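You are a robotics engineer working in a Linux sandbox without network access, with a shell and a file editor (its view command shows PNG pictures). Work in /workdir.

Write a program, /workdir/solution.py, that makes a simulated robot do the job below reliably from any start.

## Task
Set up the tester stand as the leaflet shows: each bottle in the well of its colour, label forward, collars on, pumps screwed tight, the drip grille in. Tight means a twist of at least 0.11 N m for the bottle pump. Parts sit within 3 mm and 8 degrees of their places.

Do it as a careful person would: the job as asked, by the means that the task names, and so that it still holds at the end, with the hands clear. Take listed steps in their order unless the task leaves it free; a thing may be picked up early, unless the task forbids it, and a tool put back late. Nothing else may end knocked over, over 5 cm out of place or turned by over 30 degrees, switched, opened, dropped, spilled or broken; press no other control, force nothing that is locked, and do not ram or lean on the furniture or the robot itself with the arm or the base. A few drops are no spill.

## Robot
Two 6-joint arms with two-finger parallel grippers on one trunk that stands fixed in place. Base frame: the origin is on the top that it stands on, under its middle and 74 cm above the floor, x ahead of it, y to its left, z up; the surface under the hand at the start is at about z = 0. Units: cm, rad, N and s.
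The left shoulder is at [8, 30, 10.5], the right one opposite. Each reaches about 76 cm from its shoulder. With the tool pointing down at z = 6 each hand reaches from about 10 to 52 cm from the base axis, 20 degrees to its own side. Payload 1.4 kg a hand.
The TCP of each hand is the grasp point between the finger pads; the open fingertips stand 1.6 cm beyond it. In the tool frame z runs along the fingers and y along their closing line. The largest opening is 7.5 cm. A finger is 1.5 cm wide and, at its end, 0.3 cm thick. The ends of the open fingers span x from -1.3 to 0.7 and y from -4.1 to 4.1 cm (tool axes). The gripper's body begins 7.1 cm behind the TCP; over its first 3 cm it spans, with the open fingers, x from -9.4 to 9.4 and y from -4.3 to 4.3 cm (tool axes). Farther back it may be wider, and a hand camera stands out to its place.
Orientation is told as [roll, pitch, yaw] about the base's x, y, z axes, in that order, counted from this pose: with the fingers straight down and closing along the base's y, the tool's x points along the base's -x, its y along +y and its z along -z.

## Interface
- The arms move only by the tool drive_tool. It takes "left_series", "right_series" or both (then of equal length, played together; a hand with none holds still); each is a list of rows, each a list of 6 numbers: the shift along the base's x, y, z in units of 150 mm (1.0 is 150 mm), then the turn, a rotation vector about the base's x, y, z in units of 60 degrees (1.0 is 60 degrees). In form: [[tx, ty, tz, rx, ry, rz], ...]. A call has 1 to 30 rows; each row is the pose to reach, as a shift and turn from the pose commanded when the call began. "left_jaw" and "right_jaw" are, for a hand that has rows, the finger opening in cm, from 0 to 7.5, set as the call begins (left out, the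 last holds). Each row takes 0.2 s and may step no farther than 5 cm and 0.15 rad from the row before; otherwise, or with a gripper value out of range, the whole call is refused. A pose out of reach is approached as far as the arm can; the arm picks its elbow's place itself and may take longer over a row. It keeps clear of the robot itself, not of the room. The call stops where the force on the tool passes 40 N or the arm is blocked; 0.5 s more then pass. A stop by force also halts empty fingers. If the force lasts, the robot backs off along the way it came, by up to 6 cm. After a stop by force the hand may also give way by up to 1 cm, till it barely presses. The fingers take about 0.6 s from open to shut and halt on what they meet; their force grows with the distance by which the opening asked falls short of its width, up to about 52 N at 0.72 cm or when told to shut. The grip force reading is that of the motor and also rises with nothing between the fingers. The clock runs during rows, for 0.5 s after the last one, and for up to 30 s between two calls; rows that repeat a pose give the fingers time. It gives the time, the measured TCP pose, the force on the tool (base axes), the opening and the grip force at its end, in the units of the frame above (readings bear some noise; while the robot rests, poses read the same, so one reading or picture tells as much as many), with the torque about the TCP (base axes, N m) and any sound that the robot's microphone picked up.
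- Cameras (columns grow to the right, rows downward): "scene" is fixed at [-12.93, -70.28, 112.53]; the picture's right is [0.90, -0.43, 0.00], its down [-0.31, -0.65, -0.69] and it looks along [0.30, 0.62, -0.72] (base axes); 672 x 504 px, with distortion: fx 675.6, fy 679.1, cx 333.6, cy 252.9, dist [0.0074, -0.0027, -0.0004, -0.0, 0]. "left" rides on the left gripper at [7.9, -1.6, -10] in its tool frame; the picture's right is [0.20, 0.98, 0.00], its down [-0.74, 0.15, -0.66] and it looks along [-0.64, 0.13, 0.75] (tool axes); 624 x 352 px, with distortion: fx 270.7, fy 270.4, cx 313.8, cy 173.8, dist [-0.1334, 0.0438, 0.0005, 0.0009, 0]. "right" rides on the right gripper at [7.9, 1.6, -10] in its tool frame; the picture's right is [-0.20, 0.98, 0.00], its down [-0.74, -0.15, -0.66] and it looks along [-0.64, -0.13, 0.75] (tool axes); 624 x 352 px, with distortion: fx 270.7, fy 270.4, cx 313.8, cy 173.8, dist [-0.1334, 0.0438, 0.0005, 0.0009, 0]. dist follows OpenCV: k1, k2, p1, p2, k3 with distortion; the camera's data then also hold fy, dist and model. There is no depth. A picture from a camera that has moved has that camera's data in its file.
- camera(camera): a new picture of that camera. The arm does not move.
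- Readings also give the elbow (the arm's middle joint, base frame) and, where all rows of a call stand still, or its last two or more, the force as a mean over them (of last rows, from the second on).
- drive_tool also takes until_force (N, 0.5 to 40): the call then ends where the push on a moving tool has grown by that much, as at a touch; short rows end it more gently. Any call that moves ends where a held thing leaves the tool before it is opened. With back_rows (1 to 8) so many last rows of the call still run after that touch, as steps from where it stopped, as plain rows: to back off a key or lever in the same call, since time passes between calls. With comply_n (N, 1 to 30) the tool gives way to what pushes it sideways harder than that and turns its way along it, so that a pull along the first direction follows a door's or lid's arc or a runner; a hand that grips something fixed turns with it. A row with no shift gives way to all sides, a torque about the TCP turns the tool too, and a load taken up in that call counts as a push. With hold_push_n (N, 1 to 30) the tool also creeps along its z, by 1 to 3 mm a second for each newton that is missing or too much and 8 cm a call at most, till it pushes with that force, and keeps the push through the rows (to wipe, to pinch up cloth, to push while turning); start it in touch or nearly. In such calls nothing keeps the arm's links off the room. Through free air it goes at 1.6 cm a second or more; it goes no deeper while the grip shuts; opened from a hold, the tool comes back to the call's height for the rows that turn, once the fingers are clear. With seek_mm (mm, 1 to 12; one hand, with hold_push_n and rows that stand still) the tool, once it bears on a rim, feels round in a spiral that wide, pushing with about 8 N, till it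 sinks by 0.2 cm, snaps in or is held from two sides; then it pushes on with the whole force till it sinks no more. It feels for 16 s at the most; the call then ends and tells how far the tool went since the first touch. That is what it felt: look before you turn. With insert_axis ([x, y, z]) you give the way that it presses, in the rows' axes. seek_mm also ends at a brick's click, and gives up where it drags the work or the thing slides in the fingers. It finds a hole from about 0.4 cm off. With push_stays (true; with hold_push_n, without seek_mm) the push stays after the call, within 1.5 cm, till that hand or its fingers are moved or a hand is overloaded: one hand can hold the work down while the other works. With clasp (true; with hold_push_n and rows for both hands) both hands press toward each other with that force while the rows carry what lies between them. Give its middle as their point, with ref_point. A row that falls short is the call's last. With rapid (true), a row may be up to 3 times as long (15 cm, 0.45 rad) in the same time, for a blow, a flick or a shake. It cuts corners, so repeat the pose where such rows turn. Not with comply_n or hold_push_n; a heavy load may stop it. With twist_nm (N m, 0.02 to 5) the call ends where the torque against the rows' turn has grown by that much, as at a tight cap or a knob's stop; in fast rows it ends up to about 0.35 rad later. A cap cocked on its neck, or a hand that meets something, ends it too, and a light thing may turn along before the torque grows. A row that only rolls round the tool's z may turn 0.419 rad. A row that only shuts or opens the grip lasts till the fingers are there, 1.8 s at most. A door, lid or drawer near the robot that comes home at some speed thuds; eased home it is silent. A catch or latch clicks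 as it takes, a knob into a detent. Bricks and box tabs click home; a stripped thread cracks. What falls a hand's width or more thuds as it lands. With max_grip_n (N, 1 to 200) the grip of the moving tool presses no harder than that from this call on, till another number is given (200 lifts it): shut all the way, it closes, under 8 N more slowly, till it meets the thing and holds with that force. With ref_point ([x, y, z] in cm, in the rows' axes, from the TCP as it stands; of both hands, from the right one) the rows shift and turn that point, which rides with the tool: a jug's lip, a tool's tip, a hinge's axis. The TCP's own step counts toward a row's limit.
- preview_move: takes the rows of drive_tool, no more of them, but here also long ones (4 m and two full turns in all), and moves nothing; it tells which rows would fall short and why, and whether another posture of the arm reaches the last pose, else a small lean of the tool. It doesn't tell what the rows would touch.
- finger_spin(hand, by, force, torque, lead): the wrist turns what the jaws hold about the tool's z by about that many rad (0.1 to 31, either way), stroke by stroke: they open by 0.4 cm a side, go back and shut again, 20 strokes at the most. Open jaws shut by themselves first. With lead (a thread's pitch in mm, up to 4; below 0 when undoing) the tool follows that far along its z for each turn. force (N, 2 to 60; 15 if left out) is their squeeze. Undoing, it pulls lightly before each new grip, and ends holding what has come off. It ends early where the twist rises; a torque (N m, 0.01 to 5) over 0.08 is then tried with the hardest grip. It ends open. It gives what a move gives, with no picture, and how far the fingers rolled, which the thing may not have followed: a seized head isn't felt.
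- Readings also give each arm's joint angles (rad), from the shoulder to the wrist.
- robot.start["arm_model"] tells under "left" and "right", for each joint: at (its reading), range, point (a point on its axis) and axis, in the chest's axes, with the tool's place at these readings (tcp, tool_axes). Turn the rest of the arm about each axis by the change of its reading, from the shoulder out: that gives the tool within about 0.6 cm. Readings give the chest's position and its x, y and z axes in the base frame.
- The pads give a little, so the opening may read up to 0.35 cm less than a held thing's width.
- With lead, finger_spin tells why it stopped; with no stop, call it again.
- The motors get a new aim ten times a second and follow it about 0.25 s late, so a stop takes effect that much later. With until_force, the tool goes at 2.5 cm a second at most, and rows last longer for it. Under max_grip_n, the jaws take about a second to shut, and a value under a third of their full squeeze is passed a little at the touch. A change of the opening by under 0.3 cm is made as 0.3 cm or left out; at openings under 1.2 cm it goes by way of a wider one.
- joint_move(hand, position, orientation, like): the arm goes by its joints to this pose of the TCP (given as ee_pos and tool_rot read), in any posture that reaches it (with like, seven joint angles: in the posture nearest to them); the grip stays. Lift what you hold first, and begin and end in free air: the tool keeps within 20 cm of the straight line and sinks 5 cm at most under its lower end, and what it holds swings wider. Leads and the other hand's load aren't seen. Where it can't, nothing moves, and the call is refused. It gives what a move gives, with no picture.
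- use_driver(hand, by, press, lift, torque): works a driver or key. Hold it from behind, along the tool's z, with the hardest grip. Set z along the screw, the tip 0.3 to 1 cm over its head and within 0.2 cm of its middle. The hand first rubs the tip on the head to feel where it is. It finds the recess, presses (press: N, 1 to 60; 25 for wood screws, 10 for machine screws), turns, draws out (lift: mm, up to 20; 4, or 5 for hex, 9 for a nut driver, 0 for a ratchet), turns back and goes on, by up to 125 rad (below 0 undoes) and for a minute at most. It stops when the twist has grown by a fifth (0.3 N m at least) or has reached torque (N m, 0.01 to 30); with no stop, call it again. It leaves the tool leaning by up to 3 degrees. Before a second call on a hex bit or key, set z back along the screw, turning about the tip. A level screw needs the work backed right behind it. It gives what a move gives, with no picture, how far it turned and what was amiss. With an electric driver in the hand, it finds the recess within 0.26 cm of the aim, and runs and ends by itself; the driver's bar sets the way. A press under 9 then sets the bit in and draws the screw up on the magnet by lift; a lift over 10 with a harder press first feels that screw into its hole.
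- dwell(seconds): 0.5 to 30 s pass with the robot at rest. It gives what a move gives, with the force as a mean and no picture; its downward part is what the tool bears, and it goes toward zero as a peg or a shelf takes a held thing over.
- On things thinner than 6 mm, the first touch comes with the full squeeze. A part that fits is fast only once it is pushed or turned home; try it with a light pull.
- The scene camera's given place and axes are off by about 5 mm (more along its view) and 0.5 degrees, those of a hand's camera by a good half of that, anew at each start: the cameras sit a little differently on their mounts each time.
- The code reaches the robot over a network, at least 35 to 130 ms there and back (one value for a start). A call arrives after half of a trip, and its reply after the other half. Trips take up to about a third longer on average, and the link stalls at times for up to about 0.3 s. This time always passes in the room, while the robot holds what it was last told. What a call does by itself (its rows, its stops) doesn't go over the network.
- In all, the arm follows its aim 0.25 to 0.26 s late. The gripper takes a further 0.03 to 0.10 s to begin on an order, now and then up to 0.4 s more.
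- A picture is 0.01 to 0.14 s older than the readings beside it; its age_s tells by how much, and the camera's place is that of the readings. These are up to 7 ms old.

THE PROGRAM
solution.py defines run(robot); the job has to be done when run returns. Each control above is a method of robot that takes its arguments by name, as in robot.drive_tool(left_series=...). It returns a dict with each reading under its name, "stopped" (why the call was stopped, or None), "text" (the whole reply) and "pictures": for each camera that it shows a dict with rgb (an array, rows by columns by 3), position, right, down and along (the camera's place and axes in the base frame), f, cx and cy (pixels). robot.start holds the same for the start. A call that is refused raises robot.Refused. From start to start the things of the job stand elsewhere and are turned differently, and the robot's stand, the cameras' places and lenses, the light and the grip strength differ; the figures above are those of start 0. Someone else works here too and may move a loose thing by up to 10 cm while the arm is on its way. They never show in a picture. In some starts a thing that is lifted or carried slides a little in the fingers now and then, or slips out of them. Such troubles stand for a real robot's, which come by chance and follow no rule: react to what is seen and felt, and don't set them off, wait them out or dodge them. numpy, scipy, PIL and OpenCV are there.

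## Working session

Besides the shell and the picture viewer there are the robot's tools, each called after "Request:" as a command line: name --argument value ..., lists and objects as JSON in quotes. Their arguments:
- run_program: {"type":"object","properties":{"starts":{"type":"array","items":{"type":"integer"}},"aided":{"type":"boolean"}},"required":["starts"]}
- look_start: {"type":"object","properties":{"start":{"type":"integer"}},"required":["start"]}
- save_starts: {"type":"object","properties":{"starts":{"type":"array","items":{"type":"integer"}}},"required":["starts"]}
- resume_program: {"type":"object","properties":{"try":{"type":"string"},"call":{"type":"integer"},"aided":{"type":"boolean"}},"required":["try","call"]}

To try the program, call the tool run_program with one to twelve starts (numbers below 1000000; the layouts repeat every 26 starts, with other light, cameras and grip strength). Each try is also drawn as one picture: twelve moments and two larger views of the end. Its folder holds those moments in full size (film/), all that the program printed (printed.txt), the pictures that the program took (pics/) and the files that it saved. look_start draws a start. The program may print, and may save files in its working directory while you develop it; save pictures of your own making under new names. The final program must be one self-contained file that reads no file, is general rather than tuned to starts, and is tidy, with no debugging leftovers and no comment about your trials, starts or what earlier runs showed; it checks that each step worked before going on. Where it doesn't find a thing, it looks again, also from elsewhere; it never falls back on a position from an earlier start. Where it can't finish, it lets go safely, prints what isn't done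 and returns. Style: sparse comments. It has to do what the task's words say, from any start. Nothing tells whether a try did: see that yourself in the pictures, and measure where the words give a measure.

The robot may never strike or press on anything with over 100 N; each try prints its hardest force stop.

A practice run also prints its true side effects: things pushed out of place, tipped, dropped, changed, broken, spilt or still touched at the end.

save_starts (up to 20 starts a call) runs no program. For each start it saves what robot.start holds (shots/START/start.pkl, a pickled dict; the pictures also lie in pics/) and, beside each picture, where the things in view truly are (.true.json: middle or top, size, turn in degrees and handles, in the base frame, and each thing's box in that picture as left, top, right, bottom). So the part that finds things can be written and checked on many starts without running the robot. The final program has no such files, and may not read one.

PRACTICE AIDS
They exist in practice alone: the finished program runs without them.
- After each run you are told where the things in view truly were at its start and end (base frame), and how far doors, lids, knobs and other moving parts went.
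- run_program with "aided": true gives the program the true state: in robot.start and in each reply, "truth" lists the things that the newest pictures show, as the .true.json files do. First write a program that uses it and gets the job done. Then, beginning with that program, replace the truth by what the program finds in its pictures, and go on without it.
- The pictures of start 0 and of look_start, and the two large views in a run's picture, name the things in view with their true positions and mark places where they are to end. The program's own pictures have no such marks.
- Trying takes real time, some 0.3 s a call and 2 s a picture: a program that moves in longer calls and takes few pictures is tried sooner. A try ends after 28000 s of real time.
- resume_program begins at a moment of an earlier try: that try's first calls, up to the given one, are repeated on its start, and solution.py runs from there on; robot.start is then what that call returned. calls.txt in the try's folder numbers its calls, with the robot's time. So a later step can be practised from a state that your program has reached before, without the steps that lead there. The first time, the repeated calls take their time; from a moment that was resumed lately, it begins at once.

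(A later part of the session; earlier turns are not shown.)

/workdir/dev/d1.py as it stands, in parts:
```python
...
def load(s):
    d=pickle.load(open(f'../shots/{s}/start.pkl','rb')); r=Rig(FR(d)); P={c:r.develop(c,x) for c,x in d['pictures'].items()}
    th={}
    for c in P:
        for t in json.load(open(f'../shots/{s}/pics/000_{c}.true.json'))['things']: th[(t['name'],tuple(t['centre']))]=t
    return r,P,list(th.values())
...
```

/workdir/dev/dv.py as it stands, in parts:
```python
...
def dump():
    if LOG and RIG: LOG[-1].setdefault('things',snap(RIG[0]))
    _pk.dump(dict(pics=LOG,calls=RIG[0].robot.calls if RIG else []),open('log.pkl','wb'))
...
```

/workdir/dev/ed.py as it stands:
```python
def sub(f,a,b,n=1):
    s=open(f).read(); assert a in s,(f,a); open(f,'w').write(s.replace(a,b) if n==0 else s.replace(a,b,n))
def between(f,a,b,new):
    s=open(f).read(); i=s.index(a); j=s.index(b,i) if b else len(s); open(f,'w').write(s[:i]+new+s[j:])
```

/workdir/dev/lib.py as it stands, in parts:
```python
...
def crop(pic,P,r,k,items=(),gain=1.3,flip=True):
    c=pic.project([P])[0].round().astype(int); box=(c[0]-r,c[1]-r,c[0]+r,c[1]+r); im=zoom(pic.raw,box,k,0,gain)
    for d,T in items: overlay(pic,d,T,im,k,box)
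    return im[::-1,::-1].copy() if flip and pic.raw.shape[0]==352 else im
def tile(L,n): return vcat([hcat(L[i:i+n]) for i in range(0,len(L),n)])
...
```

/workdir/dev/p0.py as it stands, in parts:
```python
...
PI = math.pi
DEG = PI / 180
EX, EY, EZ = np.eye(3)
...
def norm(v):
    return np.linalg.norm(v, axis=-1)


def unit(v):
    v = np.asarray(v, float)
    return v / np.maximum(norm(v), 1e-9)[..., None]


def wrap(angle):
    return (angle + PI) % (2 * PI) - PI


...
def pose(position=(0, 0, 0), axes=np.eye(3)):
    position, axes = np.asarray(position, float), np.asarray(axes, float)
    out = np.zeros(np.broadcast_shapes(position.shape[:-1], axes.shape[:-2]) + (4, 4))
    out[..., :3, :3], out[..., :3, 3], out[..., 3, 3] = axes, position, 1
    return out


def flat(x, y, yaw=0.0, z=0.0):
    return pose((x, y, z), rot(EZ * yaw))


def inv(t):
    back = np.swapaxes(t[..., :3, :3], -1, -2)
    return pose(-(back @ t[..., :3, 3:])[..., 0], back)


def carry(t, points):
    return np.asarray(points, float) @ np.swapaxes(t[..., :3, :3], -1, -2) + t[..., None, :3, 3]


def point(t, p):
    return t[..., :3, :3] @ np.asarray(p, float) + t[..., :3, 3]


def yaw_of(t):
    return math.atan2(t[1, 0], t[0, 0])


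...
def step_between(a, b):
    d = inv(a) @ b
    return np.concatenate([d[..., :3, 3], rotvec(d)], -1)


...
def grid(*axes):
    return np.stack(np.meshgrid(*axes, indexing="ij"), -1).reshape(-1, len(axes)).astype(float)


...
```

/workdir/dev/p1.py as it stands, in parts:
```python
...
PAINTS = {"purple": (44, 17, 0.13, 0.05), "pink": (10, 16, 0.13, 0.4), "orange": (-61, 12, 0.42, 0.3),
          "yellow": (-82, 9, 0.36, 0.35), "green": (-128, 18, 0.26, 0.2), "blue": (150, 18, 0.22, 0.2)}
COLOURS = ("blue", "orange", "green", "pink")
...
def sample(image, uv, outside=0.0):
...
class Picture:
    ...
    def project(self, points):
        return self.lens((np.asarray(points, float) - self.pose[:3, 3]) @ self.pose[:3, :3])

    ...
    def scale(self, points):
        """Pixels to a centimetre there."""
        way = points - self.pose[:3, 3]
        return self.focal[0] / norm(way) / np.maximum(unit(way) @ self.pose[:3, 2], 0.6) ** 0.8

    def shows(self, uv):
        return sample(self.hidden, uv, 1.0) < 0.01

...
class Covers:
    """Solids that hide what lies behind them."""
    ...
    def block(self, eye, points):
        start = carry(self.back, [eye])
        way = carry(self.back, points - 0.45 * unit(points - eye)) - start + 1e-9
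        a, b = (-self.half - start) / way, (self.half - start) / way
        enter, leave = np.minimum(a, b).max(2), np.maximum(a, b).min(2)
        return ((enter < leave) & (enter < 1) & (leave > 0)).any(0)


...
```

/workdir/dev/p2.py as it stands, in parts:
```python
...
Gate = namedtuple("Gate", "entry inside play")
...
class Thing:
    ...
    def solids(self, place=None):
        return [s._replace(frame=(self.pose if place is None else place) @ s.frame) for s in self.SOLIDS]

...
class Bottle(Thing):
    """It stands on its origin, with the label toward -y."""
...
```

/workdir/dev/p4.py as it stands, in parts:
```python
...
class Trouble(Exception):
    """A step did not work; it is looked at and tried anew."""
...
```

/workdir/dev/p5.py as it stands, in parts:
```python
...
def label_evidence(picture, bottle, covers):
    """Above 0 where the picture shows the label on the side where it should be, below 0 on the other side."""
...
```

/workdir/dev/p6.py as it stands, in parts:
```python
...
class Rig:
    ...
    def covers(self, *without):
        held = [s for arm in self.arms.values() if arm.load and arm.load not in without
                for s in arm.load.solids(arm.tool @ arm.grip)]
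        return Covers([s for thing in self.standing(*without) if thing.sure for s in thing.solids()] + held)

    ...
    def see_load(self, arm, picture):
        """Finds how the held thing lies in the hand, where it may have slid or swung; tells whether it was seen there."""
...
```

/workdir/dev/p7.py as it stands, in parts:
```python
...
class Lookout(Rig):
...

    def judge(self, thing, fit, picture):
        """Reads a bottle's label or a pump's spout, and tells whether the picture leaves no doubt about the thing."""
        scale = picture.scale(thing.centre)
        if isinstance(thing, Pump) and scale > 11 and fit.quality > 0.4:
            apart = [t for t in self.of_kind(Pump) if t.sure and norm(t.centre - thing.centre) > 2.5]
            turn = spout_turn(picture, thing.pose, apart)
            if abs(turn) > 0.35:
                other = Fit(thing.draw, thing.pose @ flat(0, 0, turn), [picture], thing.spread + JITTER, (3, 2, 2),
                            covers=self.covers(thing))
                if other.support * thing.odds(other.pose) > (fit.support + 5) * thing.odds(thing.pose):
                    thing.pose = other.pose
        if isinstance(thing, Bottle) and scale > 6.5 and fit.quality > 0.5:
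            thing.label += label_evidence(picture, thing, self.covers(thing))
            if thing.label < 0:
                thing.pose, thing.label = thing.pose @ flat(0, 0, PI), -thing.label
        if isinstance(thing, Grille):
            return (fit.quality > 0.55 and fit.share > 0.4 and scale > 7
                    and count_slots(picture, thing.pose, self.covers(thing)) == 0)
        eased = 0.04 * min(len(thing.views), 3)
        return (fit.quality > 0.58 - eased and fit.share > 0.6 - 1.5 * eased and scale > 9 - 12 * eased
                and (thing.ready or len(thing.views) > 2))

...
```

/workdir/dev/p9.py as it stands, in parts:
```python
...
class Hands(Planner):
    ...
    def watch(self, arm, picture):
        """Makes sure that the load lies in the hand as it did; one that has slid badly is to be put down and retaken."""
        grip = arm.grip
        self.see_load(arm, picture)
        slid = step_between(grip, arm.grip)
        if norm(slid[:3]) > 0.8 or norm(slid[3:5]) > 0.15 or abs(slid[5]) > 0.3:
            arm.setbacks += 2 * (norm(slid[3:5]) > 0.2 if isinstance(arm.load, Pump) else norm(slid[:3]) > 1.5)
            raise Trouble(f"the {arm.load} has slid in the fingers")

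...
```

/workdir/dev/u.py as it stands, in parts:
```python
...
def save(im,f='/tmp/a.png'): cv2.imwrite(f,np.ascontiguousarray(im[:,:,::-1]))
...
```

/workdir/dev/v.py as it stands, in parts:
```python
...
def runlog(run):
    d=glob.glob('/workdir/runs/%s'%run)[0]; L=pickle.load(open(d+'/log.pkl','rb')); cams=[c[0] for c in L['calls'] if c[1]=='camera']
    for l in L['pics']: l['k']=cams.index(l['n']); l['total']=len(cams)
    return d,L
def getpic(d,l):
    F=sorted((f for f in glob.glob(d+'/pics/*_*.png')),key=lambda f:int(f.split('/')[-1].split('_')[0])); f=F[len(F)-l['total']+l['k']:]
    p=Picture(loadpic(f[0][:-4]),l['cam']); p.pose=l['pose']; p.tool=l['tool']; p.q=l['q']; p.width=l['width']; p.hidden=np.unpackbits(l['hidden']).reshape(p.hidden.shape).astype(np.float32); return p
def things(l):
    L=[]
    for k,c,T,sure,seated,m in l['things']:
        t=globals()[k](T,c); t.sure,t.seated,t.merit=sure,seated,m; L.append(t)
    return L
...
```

View /tmp/a.png

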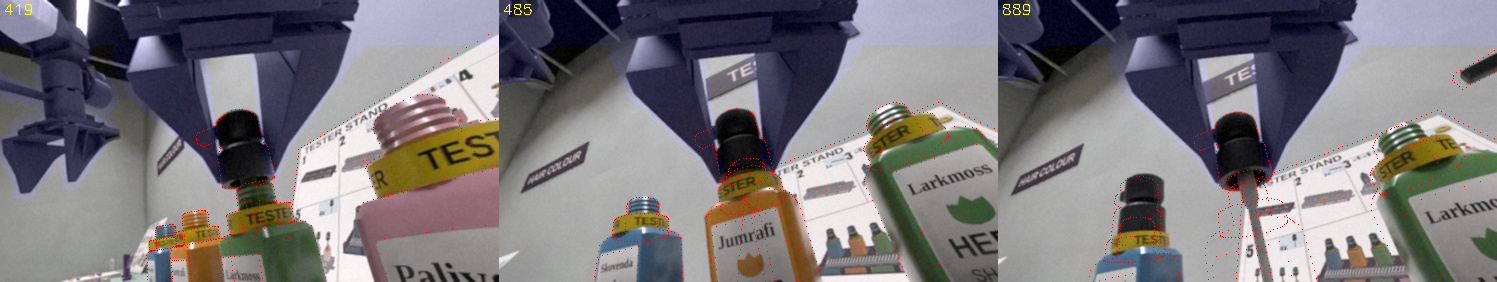

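```bash
cd /workdir/dev; grep -n "orange" ../runs/037_start2012/out.txt | cut -c1-150; awk '/PICK orange/{f=1} /PICK collar/{exit} f' ../runs/037_start2012/out.txt | cut -c1-130 | head -50; grep -n "def label_evidence" -A42 p5.py; sed -n '/^class Bottle/,/^class Collar/p' p2.py
```

```text
55:#285 PICK orange bottle left cost 7.6 lean 45 open 7.0 spot [-45.  -8.] [51. 53. -0.] t 538
57:#295 PUT orange bottle left cost 0.2 lean 44 open 7.0 FINAL t 553
61:#310   SEAT orange bottle True (0.01 -0.14 -0.04|-4.1 0.0 2.4)
#285 PICK orange bottle left cost 7.6 lean 45 open 7.0 spot [-45.  -8.] [51. 53. -0.] t 538
#295   held w 4.56 q 0.60 (0.07 -0.03 0.06|0.1 0.8 -0.3)
#295 PUT orange bottle left cost 0.2 lean 44 open 7.0 FINAL t 553
#304   hover (-0.08 -0.01 0.04|-0.0 0.3 0.0) S err (-0.05 -0.07 0.04|0.1 -0.0 0.2)
#306   sink 0.2 True (0.04 0.14 0.33|0.4 -0.2 0.2) [0.8, -0.3, 0.0]
#307   sink -0.3 True (0.11 0.10 -0.00|0.4 -0.2 -0.1) [-0.6, 0.6, 2.8]
#310   SEAT orange bottle True (0.01 -0.14 -0.04|-4.1 0.0 2.4)
#310 PICK pink bottle right cost 7.5 lean 27 open 7.0 spot [  6. -14.] [41. -4.  0.] t 571
#320   held w 4.56 q 0.72 (0.11 0.06 0.13|-0.1 -0.4 -0.2)
#320 PUT pink bottle right cost 4.6 lean 27 open 7.0 spot [ 13. -17.] t 588
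#325   sink -0.7 True (-0.10 0.08 0.08|0.1 0.1 -0.1) [2.4, -0.9, 7.0]
#329 PICK pink bottle right cost 3.9 lean 27 open 6.0 FINAL [13. -6. -0.] t 602
#337   load True q 0.72 (-0.32 0.13 0.07|0.1 2.1 -0.5)
#337   held w 3.56 q 0.72 (0.00 0.12 0.08|-0.3 2.0 -0.5)
#337 PUT pink bottle right cost 0.3 lean 25 open 6.0 FINAL t 617
#346   hover (0.07 -0.01 -0.05|0.6 0.8 0.7) S err (-0.12 0.01 -0.03|0.2 -0.1 0.0)
#348   sink 0.2 True (-0.24 0.08 0.31|0.1 0.4 0.1) [-0.9, 0.5, 0.9]
#349   sink -0.3 True (-0.27 0.07 0.07|0.1 0.6 0.2) [0.1, 1.0, 4.9]
#352   SEAT pink bottle True (-0.15 0.09 -0.06|-0.5 0.1 0.6)
#352 PICK blue bottle left cost 15.5 lean 63 open 7.0 spot [-39. -18.] [51. 29.  1.] t 634
#362   held w 4.56 q 0.72 (-0.13 -0.03 -0.13|0.0 0.3 0.1)
#362 PUT blue bottle left cost 5.7 lean 63 open 7.0 spot [-41. -26.] t 652
#367   sink -0.7 True (0.19 0.03 0.03|0.1 -0.1 0.1) [-0.6, -0.8, 7.3]
no bottle can be taken
#390 TROUBLE no bottle can be taken 
#390 PICK blue bottle left cost 6.8 lean 54 open 7.0 FINAL [ 4. 49.  2.] t 721
#399   held w 4.56 q 0.72 (0.07 -0.05 0.02|-0.5 -0.7 0.3)
#399 PUT blue bottle left cost 0.4 lean 55 open 7.0 FINAL t 734
#408   hover (-0.12 0.06 0.09|0.3 0.2 0.3)  err (0.00 0.00 -0.00|0.0 0.0 0.0)
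#410   sink 0.2 True (-0.02 0.04 0.30|-0.0 0.2 0.2) [-0.1, 0.5, 0.2]
#411   sink -0.3 True (-0.09 0.17 0.00|0.2 0.2 -0.0) [-4.0, -0.4, 4.4]
#414   SEAT blue bottle True (0.08 0.26 0.03|-0.4 -0.2 -0.2)
238:def label_evidence(picture, bottle, covers):
239-    """Above 0 where the picture shows the label on the side where it should be, below 0 on the other side."""
240-    evidence = 0.0
241-    for side in (-1, 1):
242-        marks = carry(bottle.pose, grid(np.linspace(-1.3, 1.3, 5), [1.8 * side], np.linspace(4.2, 7.7, 6)))
243-        facing = side * bottle.pose[:3, 1] @ unit(picture.pose[:3, 3] - marks.mean(0))
244-        uv = picture.project(marks)
245-        top = picture.project(carry(bottle.pose, grid([-1.4, 0, 1.4], [1.6 * side], [8.7])))
246-        seen = picture.shows(uv) & ~covers.block(picture.pose[:3, 3], marks)
247-        if facing > 0.2 and seen.mean() > 0.6 and picture.shows(top).any():
248-            hue = (PAINTS[bottle.colour][0]) * DEG
249-            angle, saturation = picture.chroma
250-            tint = (saturation * np.cos(angle * DEG - hue)).astype(np.float32)
251-            share = np.median(sample(tint, uv[seen])) / max(sample(tint, top[picture.shows(top)]).max(), 0.1)
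252-            evidence += side * np.clip(share - 0.42, -0.3, 0.3) * min(facing, 0.6) * min(picture.scale(marks[0]), 12)
253-    return evidence
254-
255-
256-def spout_turn(picture, place, others):
257-    """By how much the spout points otherwise than thought, going by where it stands out black from the head."""
258-    edges, turns = Edges(picture, inv(picture.pose) @ place), np.arange(-90, 90) * 2 * DEG
259-    uv = edges.pixels(carry(hinge(2, turns), grid(np.linspace(1.5, 2.8, 6), [-0.3, 0, 0.3], [3.45, 4.0]))).reshape(-1, 2)
260-    mask = picture.hidden.copy()
261-    picture.hide(carry(place, np.r_[Pump.HEAD, Pump.CAP]), 2, mask)
262-    for other in others:
263-        picture.hide(carry(other.pose, np.r_[Pump.SPOUT, Pump.HEAD, Pump.CAP]), 3, mask)
264-    scores = ((sample(picture.mask("black"), uv) - 0.5) * (sample(mask, uv, 1.0) < 0.01)).reshape(len(turns), -1).mean(1)
265-    near = np.abs(turns) < 0.35
266-    if scores[near].max() < -0.05 or (scores[near].max() < 0.5 * scores.max() and scores[len(turns) // 2] < -0.1):
267-        near = np.abs(wrap(turns - turns[scores.argmax()])) < 0.35
268-    weights = np.maximum(scores - 0.6 * scores[near].max(), 0) * near
269-    return float(np.angle(weights @ np.exp(1j * turns))) if scores[near].max() > 0.2 or not near[len(turns) // 2] else 0.0
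class Bottle(Thing):
    """It stands on its origin, with the label toward -y."""

    SHOULDER, MOUTH, GATES, BACK, LEGIBLE = 9.0, 11.4, (Gate(2.4, 0.2, 0.3),), 6.5, 0.35
    SOLIDS = block(2.3, 1.8, 0, SHOULDER, 0.55), drum(1.1, SHOULDER, MOUTH)
    BODY = np.r_[octagon(2.26, 1.75, 0), octagon(2.26, 1.75, 8.63), octagon(2.0, 1.5, SHOULDER - 0.03)]
    NECK = np.r_[circle(1.04, SHOULDER), circle(1.04, 10.2)]
    THREAD = np.r_[circle(1.08, 10.2), circle(1.08, 11.2), circle(0.93, MOUTH)]
    LABEL = grid([-1.7, 1.7], [-1.75], [2.52, 7.92])

    def draw(self, edges):
        paint, facing = "any " + self.colour, unit(edges.eye - np.outer([5, self.SHOULDER, self.MOUTH], EZ))

        def plain(points):
            return ((points[:, 2] > 2.8) | (not self.seated)) & ((points[:, 2] < 8.9) | (abs(facing[1, 2] - 0.15) > 0.15))

        edges.outline(self.BODY, paint, 0.35, behind=[self.NECK, self.THREAD], keep=plain)
        edges.outline(self.THREAD, paint, 0.2, behind=[self.BODY, self.NECK])
        edges.outline(self.NECK, paint, 0.2, behind=[self.BODY, self.THREAD])
        if facing[0, 1] < -0.3:
            edges.outline(self.LABEL, paint, 0.5, hole=True, keep=plain)
        if facing[2, 2] > 0.3 and norm(edges.eye) < 60:
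            edges.outline(circle(0.8, self.MOUTH), "shade", 0.25)

    def variants(self, place):
        return [place @ flat(0, 0, yaw) for yaw in np.arange(1, 10) * PI / 5]

    def odds(self, place):
        return 1.0 if place[2, 2] > 0.99 else 0.8

    @property
    def ready(self):
        return self.label > self.LEGIBLE

    def rests(self):
        return np.array([np.eye(4), self.laid_down()][:1 + (self.tilt > 1.2)])

    def grips(self):
        widest = 135 if self.tilt > 1.2 else 90
        turn, lean = grid(np.arange(4) * PI / 2, np.arange(-widest, widest + 1, 9) * DEG).T
        narrow = np.abs(np.sin(turn)) < 0.5
        body = with_openings(pose((0, 0, 6.5), leaning(turn, lean)), np.where(narrow, 3.6, 4.6),
                             np.minimum(2 * (lean - 0.35) ** 2, 7) + 0.4 * narrow)
        turn, lean = grid(np.arange(18) * PI / 9, np.array([66, 80, 86]) * DEG).T
        axes, farthest = leaning(turn, lean), lean > 83 * DEG
        tool = pose(np.outer(10.4 + 0.2 * farthest, EZ) - axes @ PADS, axes) @ pose(np.outer(-0.23 * farthest, EZ))
        neck = with_openings(tool, 2.2, 4 + 3 * farthest)
        return joined(body, neck)


class Collar(Thing):
```

```bash
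cd /workdir/dev; cat > /tmp/t.py <<'EOF'
from v import *
np.set_printoptions(precision=2,suppress=True,linewidth=190)
d,L=runlog('037_start2012'); T=[]
for l in L['pics']:
    if l['n']>312 or l['cam']=='scene': continue
    B=[t for t in things(l) if isinstance(t,Bottle) and t.colour=='orange']
    if not B: continue
    b=max(B,key=lambda b:b.merit); p=getpic(d,l)
    if p.scale(b.centre)<6.5 or not p.shows(p.project(b.centre)).any() and l['n']<285: continue
    cov=Covers([s for t in things(l) if t.sure and t.colour!='orange' for s in t.solids()])
    e=label_evidence(p,b,cov); tr=[t for t in l['truth'] if 'orange' in t['name']]
    print(l['n'],b.sure,b.pose[:3,3],'%.0f'%(yaw_of(b.pose)/DEG),'ev %.2f scale %.1f'%(e,p.scale(b.centre)),[(t['centre'],t['yaw']) for t in tr])
    if len(T)<10: im=crop(p,b.centre,75,2,[(b.draw,b.pose)]); cv2.putText(im,str(l['n']),(3,14),0,.5,(255,255,0)); T.append(im)
save(tile(T,5))
EOF
PYTHONPATH=.:$PYTHONPATH python /tmp/t.py
```

```text
61 False [52.68 60.77  5.03] 139 ev 0.00 scale 14.0 [([50.9, 52.4, 5.7], 79.0)]
65 False [52.68 60.77  5.03] 139 ev 0.00 scale 8.4 [([50.9, 52.4, 5.7], 79.0)]
79 False [52.67 60.75  5.03] 139 ev 0.00 scale 12.5 [([50.9, 52.4, 5.7], 79.0)]
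93 False [46.86 51.56  3.87] -168 ev 0.00 scale 7.1 [([50.9, 52.4, 5.7], 79.0)]
95 True [51.22 52.86 -0.47] -103 ev 0.00 scale 9.2 [([50.9, 52.4, 5.7], 79.0)]
182 True [50.84 53.11 -0.31] -102 ev 0.00 scale 10.9 [([50.9, 52.4, 5.7], 79.0)]
199 True [50.95 52.92 -0.71] -103 ev 0.00 scale 9.0 [([50.9, 52.4, 5.7], 79.0)]
215 True [50.74 52.88 -0.21] -105 ev 0.00 scale 11.1 [([50.9, 52.4, 5.7], 79.0)]
260 True [50.72 52.88 -0.21] -105 ev -1.10 scale 6.7 [([50.9, 52.4, 5.7], 79.0)]
264 True [50.72 52.88 -0.21] -105 ev 0.00 scale 6.7 [([50.9, 52.4, 5.7], 79.0)]
285 True [50.61 52.93 -0.21] -105 ev 0.00 scale 21.2 [([50.9, 52.4, 5.7], 79.0)]
287 True [50.97 52.38 -0.61] -102 ev 0.26 scale 14.0 [([50.9, 52.4, 5.7], 79.0)]
289 True [51.02 52.23 -0.46] -102 ev 0.40 scale 18.6 [([50.9, 52.4, 5.7], 79.0)]
295 True [50.64 51.93  2.6 ] -102 ev 0.45 scale 20.5 [([50.5, 52.1, 8.6], 79.0)]
297 True [31.72 12.74  4.73] -91 ev -0.72 scale 20.5 [([31.5, 12.6, 10.4], 89.0)]
299 True [31.87 12.49  3.55] -89 ev -0.63 scale 20.5 [([31.5, 12.4, 9.2], 91.0)]
304 True [31.66 12.21  3.64] -90 ev -0.22 scale 20.5 [([31.2, 12.1, 9.3], 90.0)]
310 True [31.68 12.13  0.8 ] -90 ev -1.04 scale 14.7 [([31.4, 12.1, 6.5], 90.0)]
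```

View /tmp/a.png

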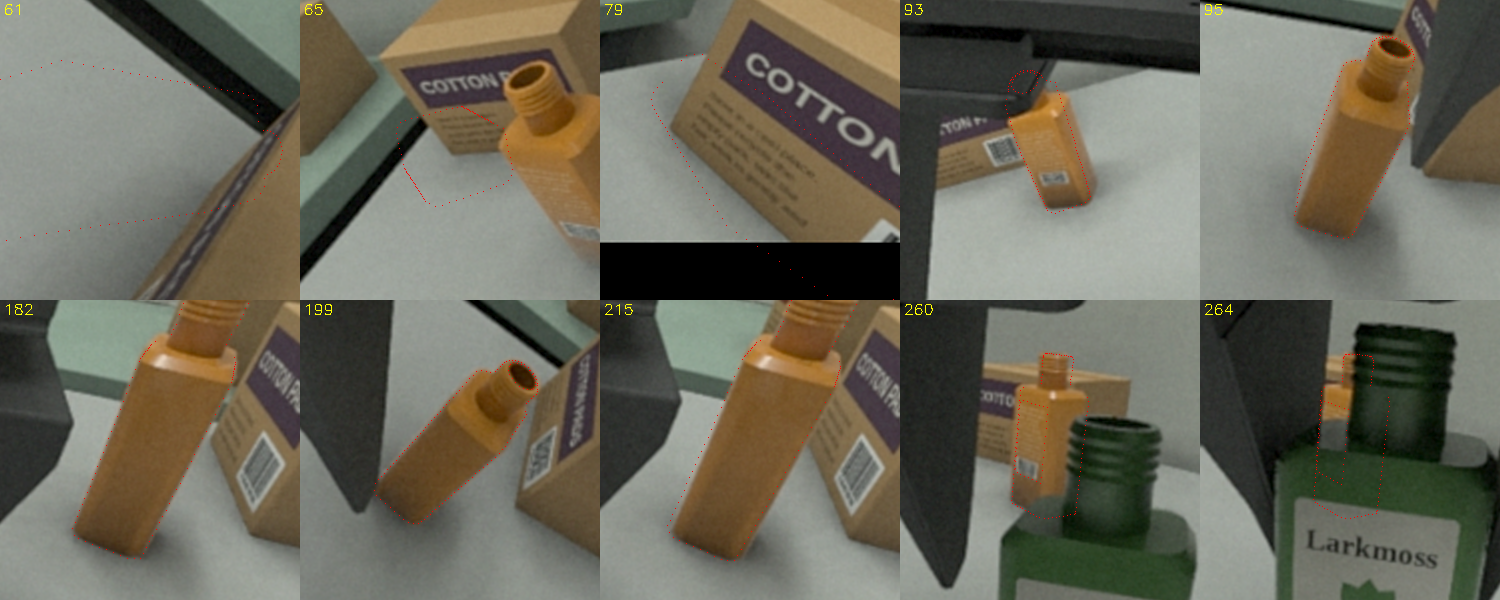

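```bash
cd /workdir/dev; sed -i 's/if len(T)<10: im=crop(p,b.centre,75,2/if l["n"]>286 and l["n"]!=299 and l["n"]!=304: im=crop(p,b.centre,100,1.5/' /tmp/t.py; PYTHONPATH=.:$PYTHONPATH python /tmp/t.py >/dev/null
```

```text
(no output)
```

View /tmp/a.png

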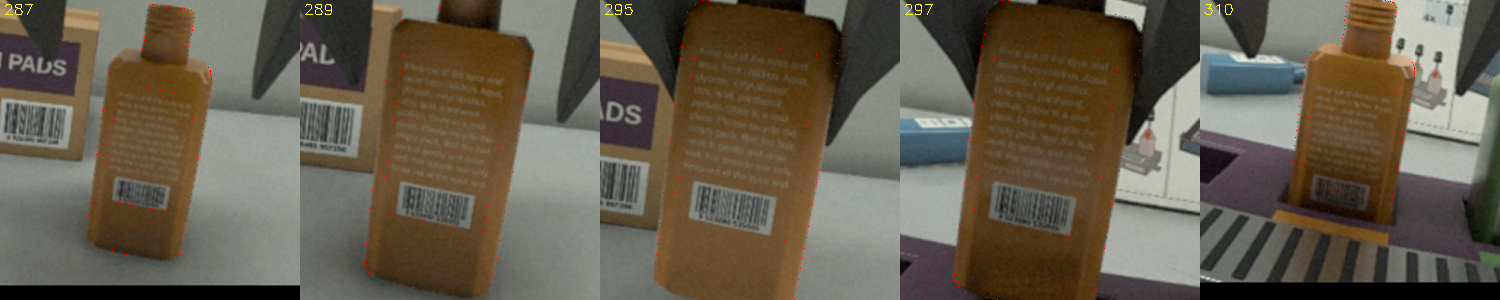

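```bash
cd /workdir/dev; sed -n '/^class Picture/,/^class Covers/p' p1.py | sed -n '1,200p' | grep -n "chroma\|def mask\|rgb\|saturation" ; sed -n '/def chroma/,/def lens/p' p1.py | head -50; grep -n "PAINTS =" -A6 p1.py; ls -d ../runs/0[23]* | wc -l; ls ../runs/0[23]*/log.pkl | wc -l
```

```text
5:        self.raw, self.camera = np.asarray(data["rgb"]), camera
73:    def rgb(self):
78:        return self.rgb.mean(2)
81:        """Hue and saturation; more haze leaves dark pixels less of their colour."""
82:        log = np.log(cv2.GaussianBlur(self.rgb, (0, 0), 0.5) + haze)
87:    def chroma(self):
90:    def mask(self, paint):
97:        hue, saturation = self.tint(0.012) if paint.startswith("any") else self.chroma
101:            pure = ramp(spread - off, 8) * ramp(saturation - least, 0.6 * least)
103:                faint = ramp(saturation - 0.45 * least - 0.008 / (self.light + 0.01), 0.4 * least)
105:            return pure * ramp(self.rgb.max(2) - dimmest, 0.5 * dimmest)
109:            return ramp(0.5 - self.light, 0.3) * ramp(0.22 - saturation, 0.14)
111:            return np.maximum(-1.5 * np.log(self.light + 0.05) - 0.25, 0) * ramp(0.25 - saturation, 0.14)
119:            plain = ramp(0.16 - saturation, 0.1)
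124:            return ramp(0.8 - self.light, 0.3) * ramp(self.light - 0.35, 0.15) * ramp(0.17 - saturation, 0.1)
126:            return ramp(0.3 - np.abs(self.light - 1.02), 0.1) * ramp(0.11 - saturation, 0.04)
    def chroma(self):
        return self.tint(0.046)

    def mask(self, paint):
        """How surely each pixel has this paint, from 0 to 1."""
        if paint not in self.masks:
            self.masks[paint] = self.classify(paint).astype(np.float32)
        return self.masks[paint]

    def classify(self, paint):
        hue, saturation = self.tint(0.012) if paint.startswith("any") else self.chroma
        if paint.split()[-1] in PAINTS:
            middle, spread, least, dimmest = PAINTS[paint.split()[-1]]
            off = np.abs((hue - middle + 180) % 360 - 180)
            pure = ramp(spread - off, 8) * ramp(saturation - least, 0.6 * least)
            if paint.startswith("any"):
                faint = ramp(saturation - 0.45 * least - 0.008 / (self.light + 0.01), 0.4 * least)
                return 0.5 * pure + 0.5 * ramp(spread + 6 - off, 12) * faint
            return pure * ramp(self.rgb.max(2) - dimmest, 0.5 * dimmest)
        if paint == "tag":
            return np.max([self.mask(c) for c in COLOURS], 0) * ramp(self.light - 0.5, 0.2)
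        if paint == "black":
            return ramp(0.5 - self.light, 0.3) * ramp(0.22 - saturation, 0.14)
        if paint == "ink":
            return np.maximum(-1.5 * np.log(self.light + 0.05) - 0.25, 0) * ramp(0.25 - saturation, 0.14)
        if paint == "dark":
            return ramp(0.6 - self.light, 0.7)
        if paint in ("shade", "shine"):
            return np.log(self.light + 0.05) * (1.5 if paint == "shine" else -1.1)
        if paint in ("white", "pale"):
            size = 9 if self.camera == "scene" else 21
            floor = cv2.morphologyEx(self.light, cv2.MORPH_OPEN, np.ones((size, size)))
            plain = ramp(0.16 - saturation, 0.1)
            if paint == "pale":
                return ramp(self.light / (floor + 0.01) - 1.1, 0.16) * ramp(self.light - 0.55, 0.3) * plain
            return ramp(self.light - floor - 0.13, 0.2) * ramp(self.light - 0.9, 0.3) * plain
        if paint == "grey":
            return ramp(0.8 - self.light, 0.3) * ramp(self.light - 0.35, 0.15) * ramp(0.17 - saturation, 0.1)
        if paint == "table":
            return ramp(0.3 - np.abs(self.light - 1.02), 0.1) * ramp(0.11 - saturation, 0.04)
        raise KeyError(paint)


# ---------------------------------------------------------------- fitting shapes to pictures

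class Covers:
    """Solids that hide what lies behind them."""

    def __init__(self, solids):
        self.back = inv(np.array([s.frame for s in solids]).reshape(-1, 4, 4))
6:PAINTS = {"purple": (44, 17, 0.13, 0.05), "pink": (10, 16, 0.13, 0.4), "orange": (-61, 12, 0.42, 0.3),
7-          "yellow": (-82, 9, 0.36, 0.35), "green": (-128, 18, 0.26, 0.2), "blue": (150, 18, 0.22, 0.2)}
8-COLOURS = ("blue", "orange", "green", "pink")
9-
10-
11-def ramp(x, width):
12-    return np.clip(0.5 + x / width, 0, 1)
100
87
```

```bash
cd /workdir/dev; sed -n 70,96p p1.py | head -0; sed -n '/    def rgb/,/def chroma/p' p1.py; cat > /tmp/l1.py <<'EOF'
from v import *
from multiprocessing import Pool
XS,ZS=np.linspace(-2.2,2.2,23),np.linspace(0,9,46)
def one(f):
    name=f.split('/')[-2]; out=[]
    try: d,L=runlog(name)
    except Exception as e: return out
    for l in L['pics']:
        if l['cam']=='scene' or not l.get('truth') or 'things' not in l: continue
        try: TH=things(l)
        except Exception: continue
        B=[t for t in TH if isinstance(t,Bottle) and t.sure]; p=None
        for b in B:
            held=any(norm((l['tool']@g)[:3,3]-b.pose[:3,3])<1e-3 for h,g in l['grip'].items() if h==l['cam'])
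            if b.seated and l['n']%7: continue
            tr=[t for t in l['truth'] if b.colour in t['name'] and 'bottle' in t['name']]
            if not tr or tr[0]['tilt']>20 or b.tilt>.35 or norm(point(b.pose,5.7*EZ)-tr[0]['centre'])>1.5: continue
            dy=wrap(yaw_of(b.pose)-tr[0]['yaw']*DEG)
            if abs(np.sin(dy))>.35: continue
            P=b.pose@flat(0,0,PI*(abs(dy)>PI/2)); eye=l['pose'][:3,3]
            if norm(eye-b.centre)>270/6.5: continue
            for side in (-1,1):
                marks=carry(P,grid(XS,[1.8*side],ZS)); facing=side*P[:3,1]@unit(eye-point(P,(0,1.8*side,6)))
                if facing<.15: continue
                p=p or getpic(d,l); uv=p.project(marks); cov=Covers([s for t in TH if t.sure and t is not b for s in t.solids()])
                seen=(p.shows(uv)&~cov.block(eye,marks)).reshape(23,46)
                if seen[5:18,21:39].mean()<.5: continue
                rgb=np.stack([sample(np.ascontiguousarray(p.rgb[...,k]),uv) for k in range(3)],-1).reshape(23,46,3)
                b.pose,keep=P,b.pose; e=label_evidence(p,b,cov); b.pose=keep
                out.append(dict(run=name,n=l['n'],colour=b.colour,front=side<0,facing=facing,scale=p.scale(b.centre),rgb=rgb.astype(np.float16),seen=seen,old=e,held=held,seated=b.seated))
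    return out
if __name__=='__main__':
    F=sorted(glob.glob('/workdir/runs/0[23]*/log.pkl'))
    with Pool(2) as P: D=sum(P.map(one,F,1),[])
    pickle.dump(D,open('/tmp/lab.pkl','wb')); print(len(D),sum(x['front'] for x in D))
EOF
time PYTHONPATH=.:$PYTHONPATH timeout 570 python /tmp/l1.py
```

```text
    def rgb(self):
        return cv2.GaussianBlur((self.raw / self.white).astype(np.float32), (0, 0), 0.6)

    @cached_property
    def light(self):
        return self.rgb.mean(2)

    def tint(self, haze):
        """Hue and saturation; more haze leaves dark pixels less of their colour."""
        log = np.log(cv2.GaussianBlur(self.rgb, (0, 0), 0.5) + haze)
        a, b = log[..., 0] - log[..., 1], log[..., 2] - log[..., 1]
        return np.arctan2(b, a) / DEG, np.hypot(a, b)

    @cached_property
    def chroma(self):
4268 2950
real	1m8.221s
user	1m54.854s
sys	0m6.781s
```

```bash
cd /workdir/dev; cat > /tmp/l2.py <<'EOF'
from lib import *
np.set_printoptions(precision=2,suppress=True,linewidth=190)
D=pickle.load(open('/tmp/lab.pkl','rb')); XS,ZS=np.linspace(-2.2,2.2,23),np.linspace(0,9,46)
print('old wrong',[(x['run'][2:],x['n'],x['colour'],x['front'],round(float(x['old']),2)) for x in D if x['old']<-.05][:40])
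rows=[]
for c in COLOURS:
  for front in (1,0):
    X=[x for x in D if x['colour']==c and x['front']==front and x['facing']>.2]
    def tint(x):
        log=np.log(x['rgb'].astype(float)+.046); a,b=log[...,0]-log[...,1],log[...,2]-log[...,1]; h=PAINTS[c][0]*DEG
        return a*np.cos(h)+b*np.sin(h)
    m=np.array([np.median(tint(x)[5:18,21:39][x['seen'][5:18,21:39]]) for x in X]); li=np.array([np.median(x['rgb'].mean(2)[5:18,21:39][x['seen'][5:18,21:39]]) for x in X],float)
    print(c,front,len(X),'tint',np.quantile(m,[0,.01,.05,.5,.95,.99,1]),'light',np.quantile(li,[0,.01,.05,.5,.95,.99,1]))
    order=np.argsort(m if not front else -m); pick=list(order[:7])+list(order[len(order)//2:][:2])
    rows.append([cv2.resize((255*np.clip(np.swapaxes(X[k]['rgb'].astype(float),0,1)[::-1]*.8,0,1)**.8*(1-.6*~X[k]['seen'].T[::-1,:,None])).astype(np.uint8),None,fx=3,fy=3,interpolation=cv2.INTER_NEAREST) for k in pick])
save(tile(sum(rows,[]),18))
EOF
PYTHONPATH=.:$PYTHONPATH python /tmp/l2.py
```

```text
old wrong [('0_start0', 224, 'blue', False, -0.69), ('0_start12', 76, 'green', False, -0.05), ('0_start15', 72, 'orange', False, -0.22), ('0_start15', 80, 'orange', False, -0.25), ('0_start15', 160, 'orange', False, -0.16), ('0_start15', 991, 'orange', False, -0.18), ('0_start18', 77, 'green', False, -0.94), ('0_start18', 79, 'green', False, -0.97), ('0_start18', 84, 'green', False, -0.92), ('0_start19', 364, 'blue', False, -0.62), ('0_start19', 364, 'orange', False, -0.83), ('0_start19', 371, 'blue', False, -0.46), ('0_start19', 371, 'orange', False, -0.56), ('0_start3', 154, 'green', False, -0.11), ('2_start38', 399, 'blue', False, -0.46), ('2_start47', 73, 'blue', False, -0.36), ('2_start47', 164, 'orange', False, -0.06), ('2_start49', 138, 'orange', False, -0.19), ('3_start13',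 33, 'blue', False, -0.07), ('9_start1006', 154, 'orange', False, -0.1), ('9_start1006', 156, 'orange', False, -0.11), ('9_start1006', 170, 'orange', False, -0.35), ('9_start1009', 68, 'blue', False, -0.74), ('9_start47', 83, 'blue', False, -1.08), ('9_start47', 735, 'orange', False, -0.33), ('0_start1006', 172, 'orange', False, -0.17), ('0_start1032', 84, 'green', False, -0.7), ('0_start1032', 86, 'green', False, -0.99), ('0_start1032', 88, 'green', False, -0.99), ('0_start1032', 137, 'orange', False, -0.27), ('0_start1032', 139, 'orange', False, -0.52), ('0_start1032', 143, 'orange', False, -0.15), ('0_start1032', 145, 'orange', False, -0.6), ('0_start1035', 53, 'blue', False, -0.1), ('0_start1040', 210, 'orange', False, -0.34), ('0_start1040', 273, 'orange', False, -0.3), ('0_start1040', 273, 'green', False, -0.93), ('0_start1057', 280, 'green', False, -0.14), ('0_start1061', 53, 'green', False, -0.12), ('0_start1061', 64, 'blue', False, -0.78)]
blue 1 661 tint [-0.07 -0.06 -0.05 -0.03 -0.01  0.    0.04] light [0.38 0.4  0.47 0.69 0.92 0.97 1.05]
blue 0 146 tint [-0.   -0.    0.04  0.23  0.31  0.33  0.34] light [0.34 0.38 0.4  0.54 0.73 1.07 1.08]
orange 1 812 tint [-0.05 -0.01  0.03  0.07  0.11  0.14  0.82] light [0.33 0.39 0.45 0.62 0.83 0.96 1.07]
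orange 0 339 tint [0.25 0.29 0.4  0.62 0.8  0.83 0.88] light [0.27 0.29 0.37 0.54 0.65 0.7  0.84]
green 1 691 tint [-0.02 -0.01 -0.    0.03  0.05  0.05  0.09] light [0.32 0.36 0.45 0.66 0.87 0.95 1.17]
green 0 341 tint [0.01 0.08 0.22 0.36 0.44 0.48 0.5 ] light [0.22 0.3  0.37 0.48 0.64 0.87 1.05]
pink 1 632 tint [-0.06 -0.02 -0.    0.02  0.09  0.12  0.29] light [0.27 0.31 0.43 0.66 0.92 0.97 1.54]
pink 0 419 tint [-0.31  0.14  0.19  0.26  0.29  0.3   0.3 ] light [0.25 0.44 0.55 0.73 0.89 0.97 1.07]
```

View /tmp/a.png

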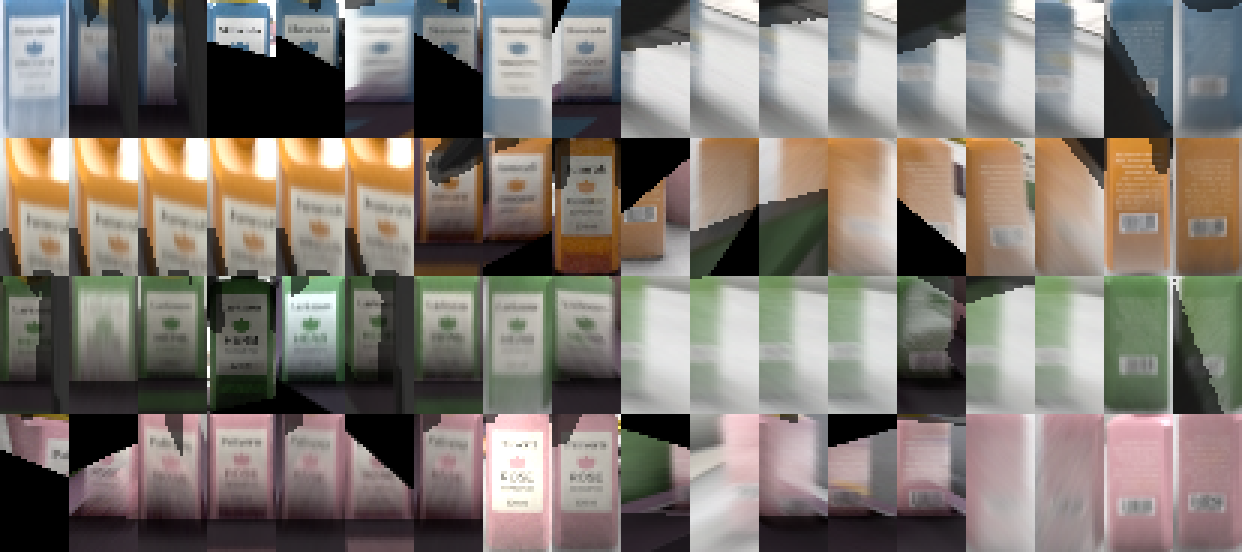

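```bash
cd /workdir/dev; cat > /tmp/l3.py <<'EOF'
from lib import *
np.set_printoptions(precision=2,suppress=True,linewidth=190)
D=[x for x in pickle.load(open('/tmp/lab.pkl','rb')) if x['facing']>.2]; XS,ZS=np.linspace(-2.2,2.2,23),np.linspace(0,9,46)
def tint(x):
    log=np.log(x['rgb'].astype(float)+.046); a,b=log[...,0]-log[...,1],log[...,2]-log[...,1]; h=PAINTS[x['colour']][0]*DEG
    return a*np.cos(h)+b*np.sin(h)
F=[]
for x in D:
    t=tint(x); s=x['seen']; m=t[5:18,21:39][s[5:18,21:39]]; top=t[4:19,41:43][s[4:19,41:43]]
    F.append((np.median(m),np.quantile(m,.7),np.quantile(m,.3),np.median(top) if len(top) else np.nan,x['facing'],x['scale'],x['front'],COLOURS.index(x['colour']),x['old']))
F=np.array(F,float); fr=F[:,6]>0
for k,c in enumerate(COLOURS):
  for lo,hi in ((.2,.35),(.35,1.1)):
    own=(F[:,7]==k)&(F[:,4]>lo)&(F[:,4]<=hi)
    print(c,lo,(own&fr).sum(),(own&~fr).sum(),*[' %s F%s B%s'%(n,np.quantile(F[own&fr,j],[.5,.95,.99]),np.quantile(F[own&~fr,j],[.01,.05,.5])) for j,n in ((0,'q50'),(1,'q70'))],'topF',np.nanquantile(F[own&fr,3],[.05,.5]))
pickle.dump(F,open('/tmp/F.pkl','wb'))
EOF
PYTHONPATH=.:$PYTHONPATH python /tmp/l3.py
```

```text
blue 0.2 129 53  q50 F[-0.02 -0.    0.01] B[-0.    0.    0.17]  q70 F[-0.    0.02  0.03] B[-0.    0.02  0.19] topF [0.12 0.25]
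blue 0.35 532 93  q50 F[-0.04 -0.02 -0.  ] B[0.18 0.19 0.25]  q70 F[-0.03  0.01  0.03] B[0.2  0.21 0.27] topF [0.27 0.43]
orange 0.2 153 43  q50 F[0.08 0.14 0.75] B[0.26 0.29 0.44]  q70 F[0.13 0.19 1.01] B[0.3  0.32 0.48] topF [0.32 0.59]
orange 0.35 659 296  q50 F[0.06 0.1  0.12] B[0.42 0.46 0.63]  q70 F[0.07 0.18 0.19] B[0.47 0.51 0.71] topF [0.54 0.94]
green 0.2 123 51  q50 F[0.03 0.05 0.05] B[0.03 0.07 0.24]  q70 F[0.05 0.08 0.09] B[0.08 0.15 0.27] topF [0.24 0.4 ]
green 0.35 568 290  q50 F[0.03 0.05 0.05] B[0.27 0.31 0.36]  q70 F[0.04 0.09 0.11] B[0.3  0.34 0.39] topF [0.4  0.57]
pink 0.2 120 106  q50 F[0.05 0.12 0.13] B[0.09 0.17 0.21]  q70 F[0.07 0.15 0.17] B[0.14 0.18 0.22] topF [0.21 0.28]
pink 0.35 512 313  q50 F[0.01 0.06 0.09] B[0.21 0.23 0.27]  q70 F[0.02 0.13 0.15] B[0.23 0.24 0.28] topF [0.27 0.32]
```

```bash
cd /workdir/dev; cat > /tmp/e.py <<'EOF'
from ed import *
between('p5.py','def label_evidence','def spout_turn','''def label_evidence(picture, bottle, covers):
    """Above 0 where the picture shows the label on the side where it should be, below 0 on the other side."""
    eye, (hue, saturation) = picture.pose[:3, 3], picture.chroma
    side = np.sign(point(inv(bottle.pose), eye)[1])
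    marks = carry(bottle.pose, grid(np.linspace(-1.3, 1.3, 5), [1.8 * side], np.linspace(4.2, 7.7, 6)))
    facing, uv = side * bottle.pose[:3, 1] @ unit(eye - marks.mean(0)), picture.project(marks)
    seen = picture.shows(uv) & ~covers.block(eye, marks)
    if seen.mean() < 0.6:
        return 0.0
    tint = (saturation * np.cos((hue - PAINTS[bottle.colour][0]) * DEG)).astype(np.float32)
    bare = np.clip(2 * np.median(sample(tint, uv[seen])) / Bottle.BARE[bottle.colour] - 2, -1, 1)
    # at a glancing angle the bare back may shine as white as the label
    clear = np.clip((facing - (0.2 if bare > 0 else 0.3)) / 0.2, 0, 1)
    return side * bare * clear * min(picture.scale(marks[0]) / 6, 2)


''')
sub('p2.py','''    """It stands on its origin, with the label toward -y."""
''','''    """It stands on its origin, with the label toward -y; a face with more of its tint than BARE has no label."""
''')
sub('p2.py','''(Gate(2.4, 0.2, 0.3),), 6.5, 0.35
''','''(Gate(2.4, 0.2, 0.3),), 6.5, 0.7
    BARE = {"blue": 0.09, "orange": 0.26, "green": 0.15, "pink": 0.15}
''')
sub('p7.py','''    def judge(self, thing, fit, picture):''','''    def read_label(self, bottle, picture):
        """Tells whether the bottle turns out to stand the other way round."""
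        evidence = min(bottle.label, 3.0) + label_evidence(picture, bottle, self.covers(bottle))
        bottle.pose, bottle.label = bottle.pose @ flat(0, 0, PI * (evidence < 0)), abs(evidence)
        return evidence < 0

    def judge(self, thing, fit, picture):''')
sub('p7.py','''            thing.label += label_evidence(picture, thing, self.covers(thing))
            if thing.label < 0:
                thing.pose, thing.label = thing.pose @ flat(0, 0, PI), -thing.label
''','''            self.read_label(thing, picture)
''')
sub('p9.py','''        grip = arm.grip
        self.see_load(arm, picture)
        slid = step_between(grip, arm.grip)
''','''        grip = arm.grip
        if self.see_load(arm, picture) and isinstance(arm.load, Bottle) and self.read_label(arm.load, picture):
            arm.grip, arm.seized = arm.grip @ flat(0, 0, PI), arm.seized @ flat(0, 0, PI)
            raise Trouble(f"the {arm.load} has its label on the other side")
        slid = step_between(grip, arm.grip)
''')
EOF
PYTHONPATH=.:$PYTHONPATH python /tmp/e.py; time PYTHONPATH=.:$PYTHONPATH timeout 570 python /tmp/l1.py; cat > /tmp/t.py <<'EOF'
import pickle,numpy as np
D=pickle.load(open('/tmp/lab.pkl','rb')); e=np.array([x['old'] for x in D])
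print((e>.7).mean(),(e<-.05).sum(),[(x['run'][1:],x['n'],x['colour'],x['front'],x['held'],x['seated'],round(float(x['old']),2),round(float(x['facing']),2)) for x in D if x['old']<-.1])
EOF
python /tmp/t.py
```

```text
4268 2950
0.7422680412371134 8 [('20_start18', 90, 'green', False, False, False, -0.23, 0.33), ('30_start1032', 94, 'green', False, False, False, -0.37, 0.35), ('31_start1001', 39, 'orange', True, False, False, -1.04, 0.3), ('31_start13', 20, 'orange', True, False, False, -1.0, 0.3), ('32_start13', 20, 'orange', True, False, False, -0.96, 0.3), ('33_start13', 20, 'orange', True, False, False, -1.0, 0.3), ('34_start1001', 39, 'orange', True, False, False, -1.04, 0.3), ('34_start13', 20, 'orange', True, False, False, -0.88, 0.29)]
real	0m50.387s
user	1m32.303s
sys	0m5.049s
```

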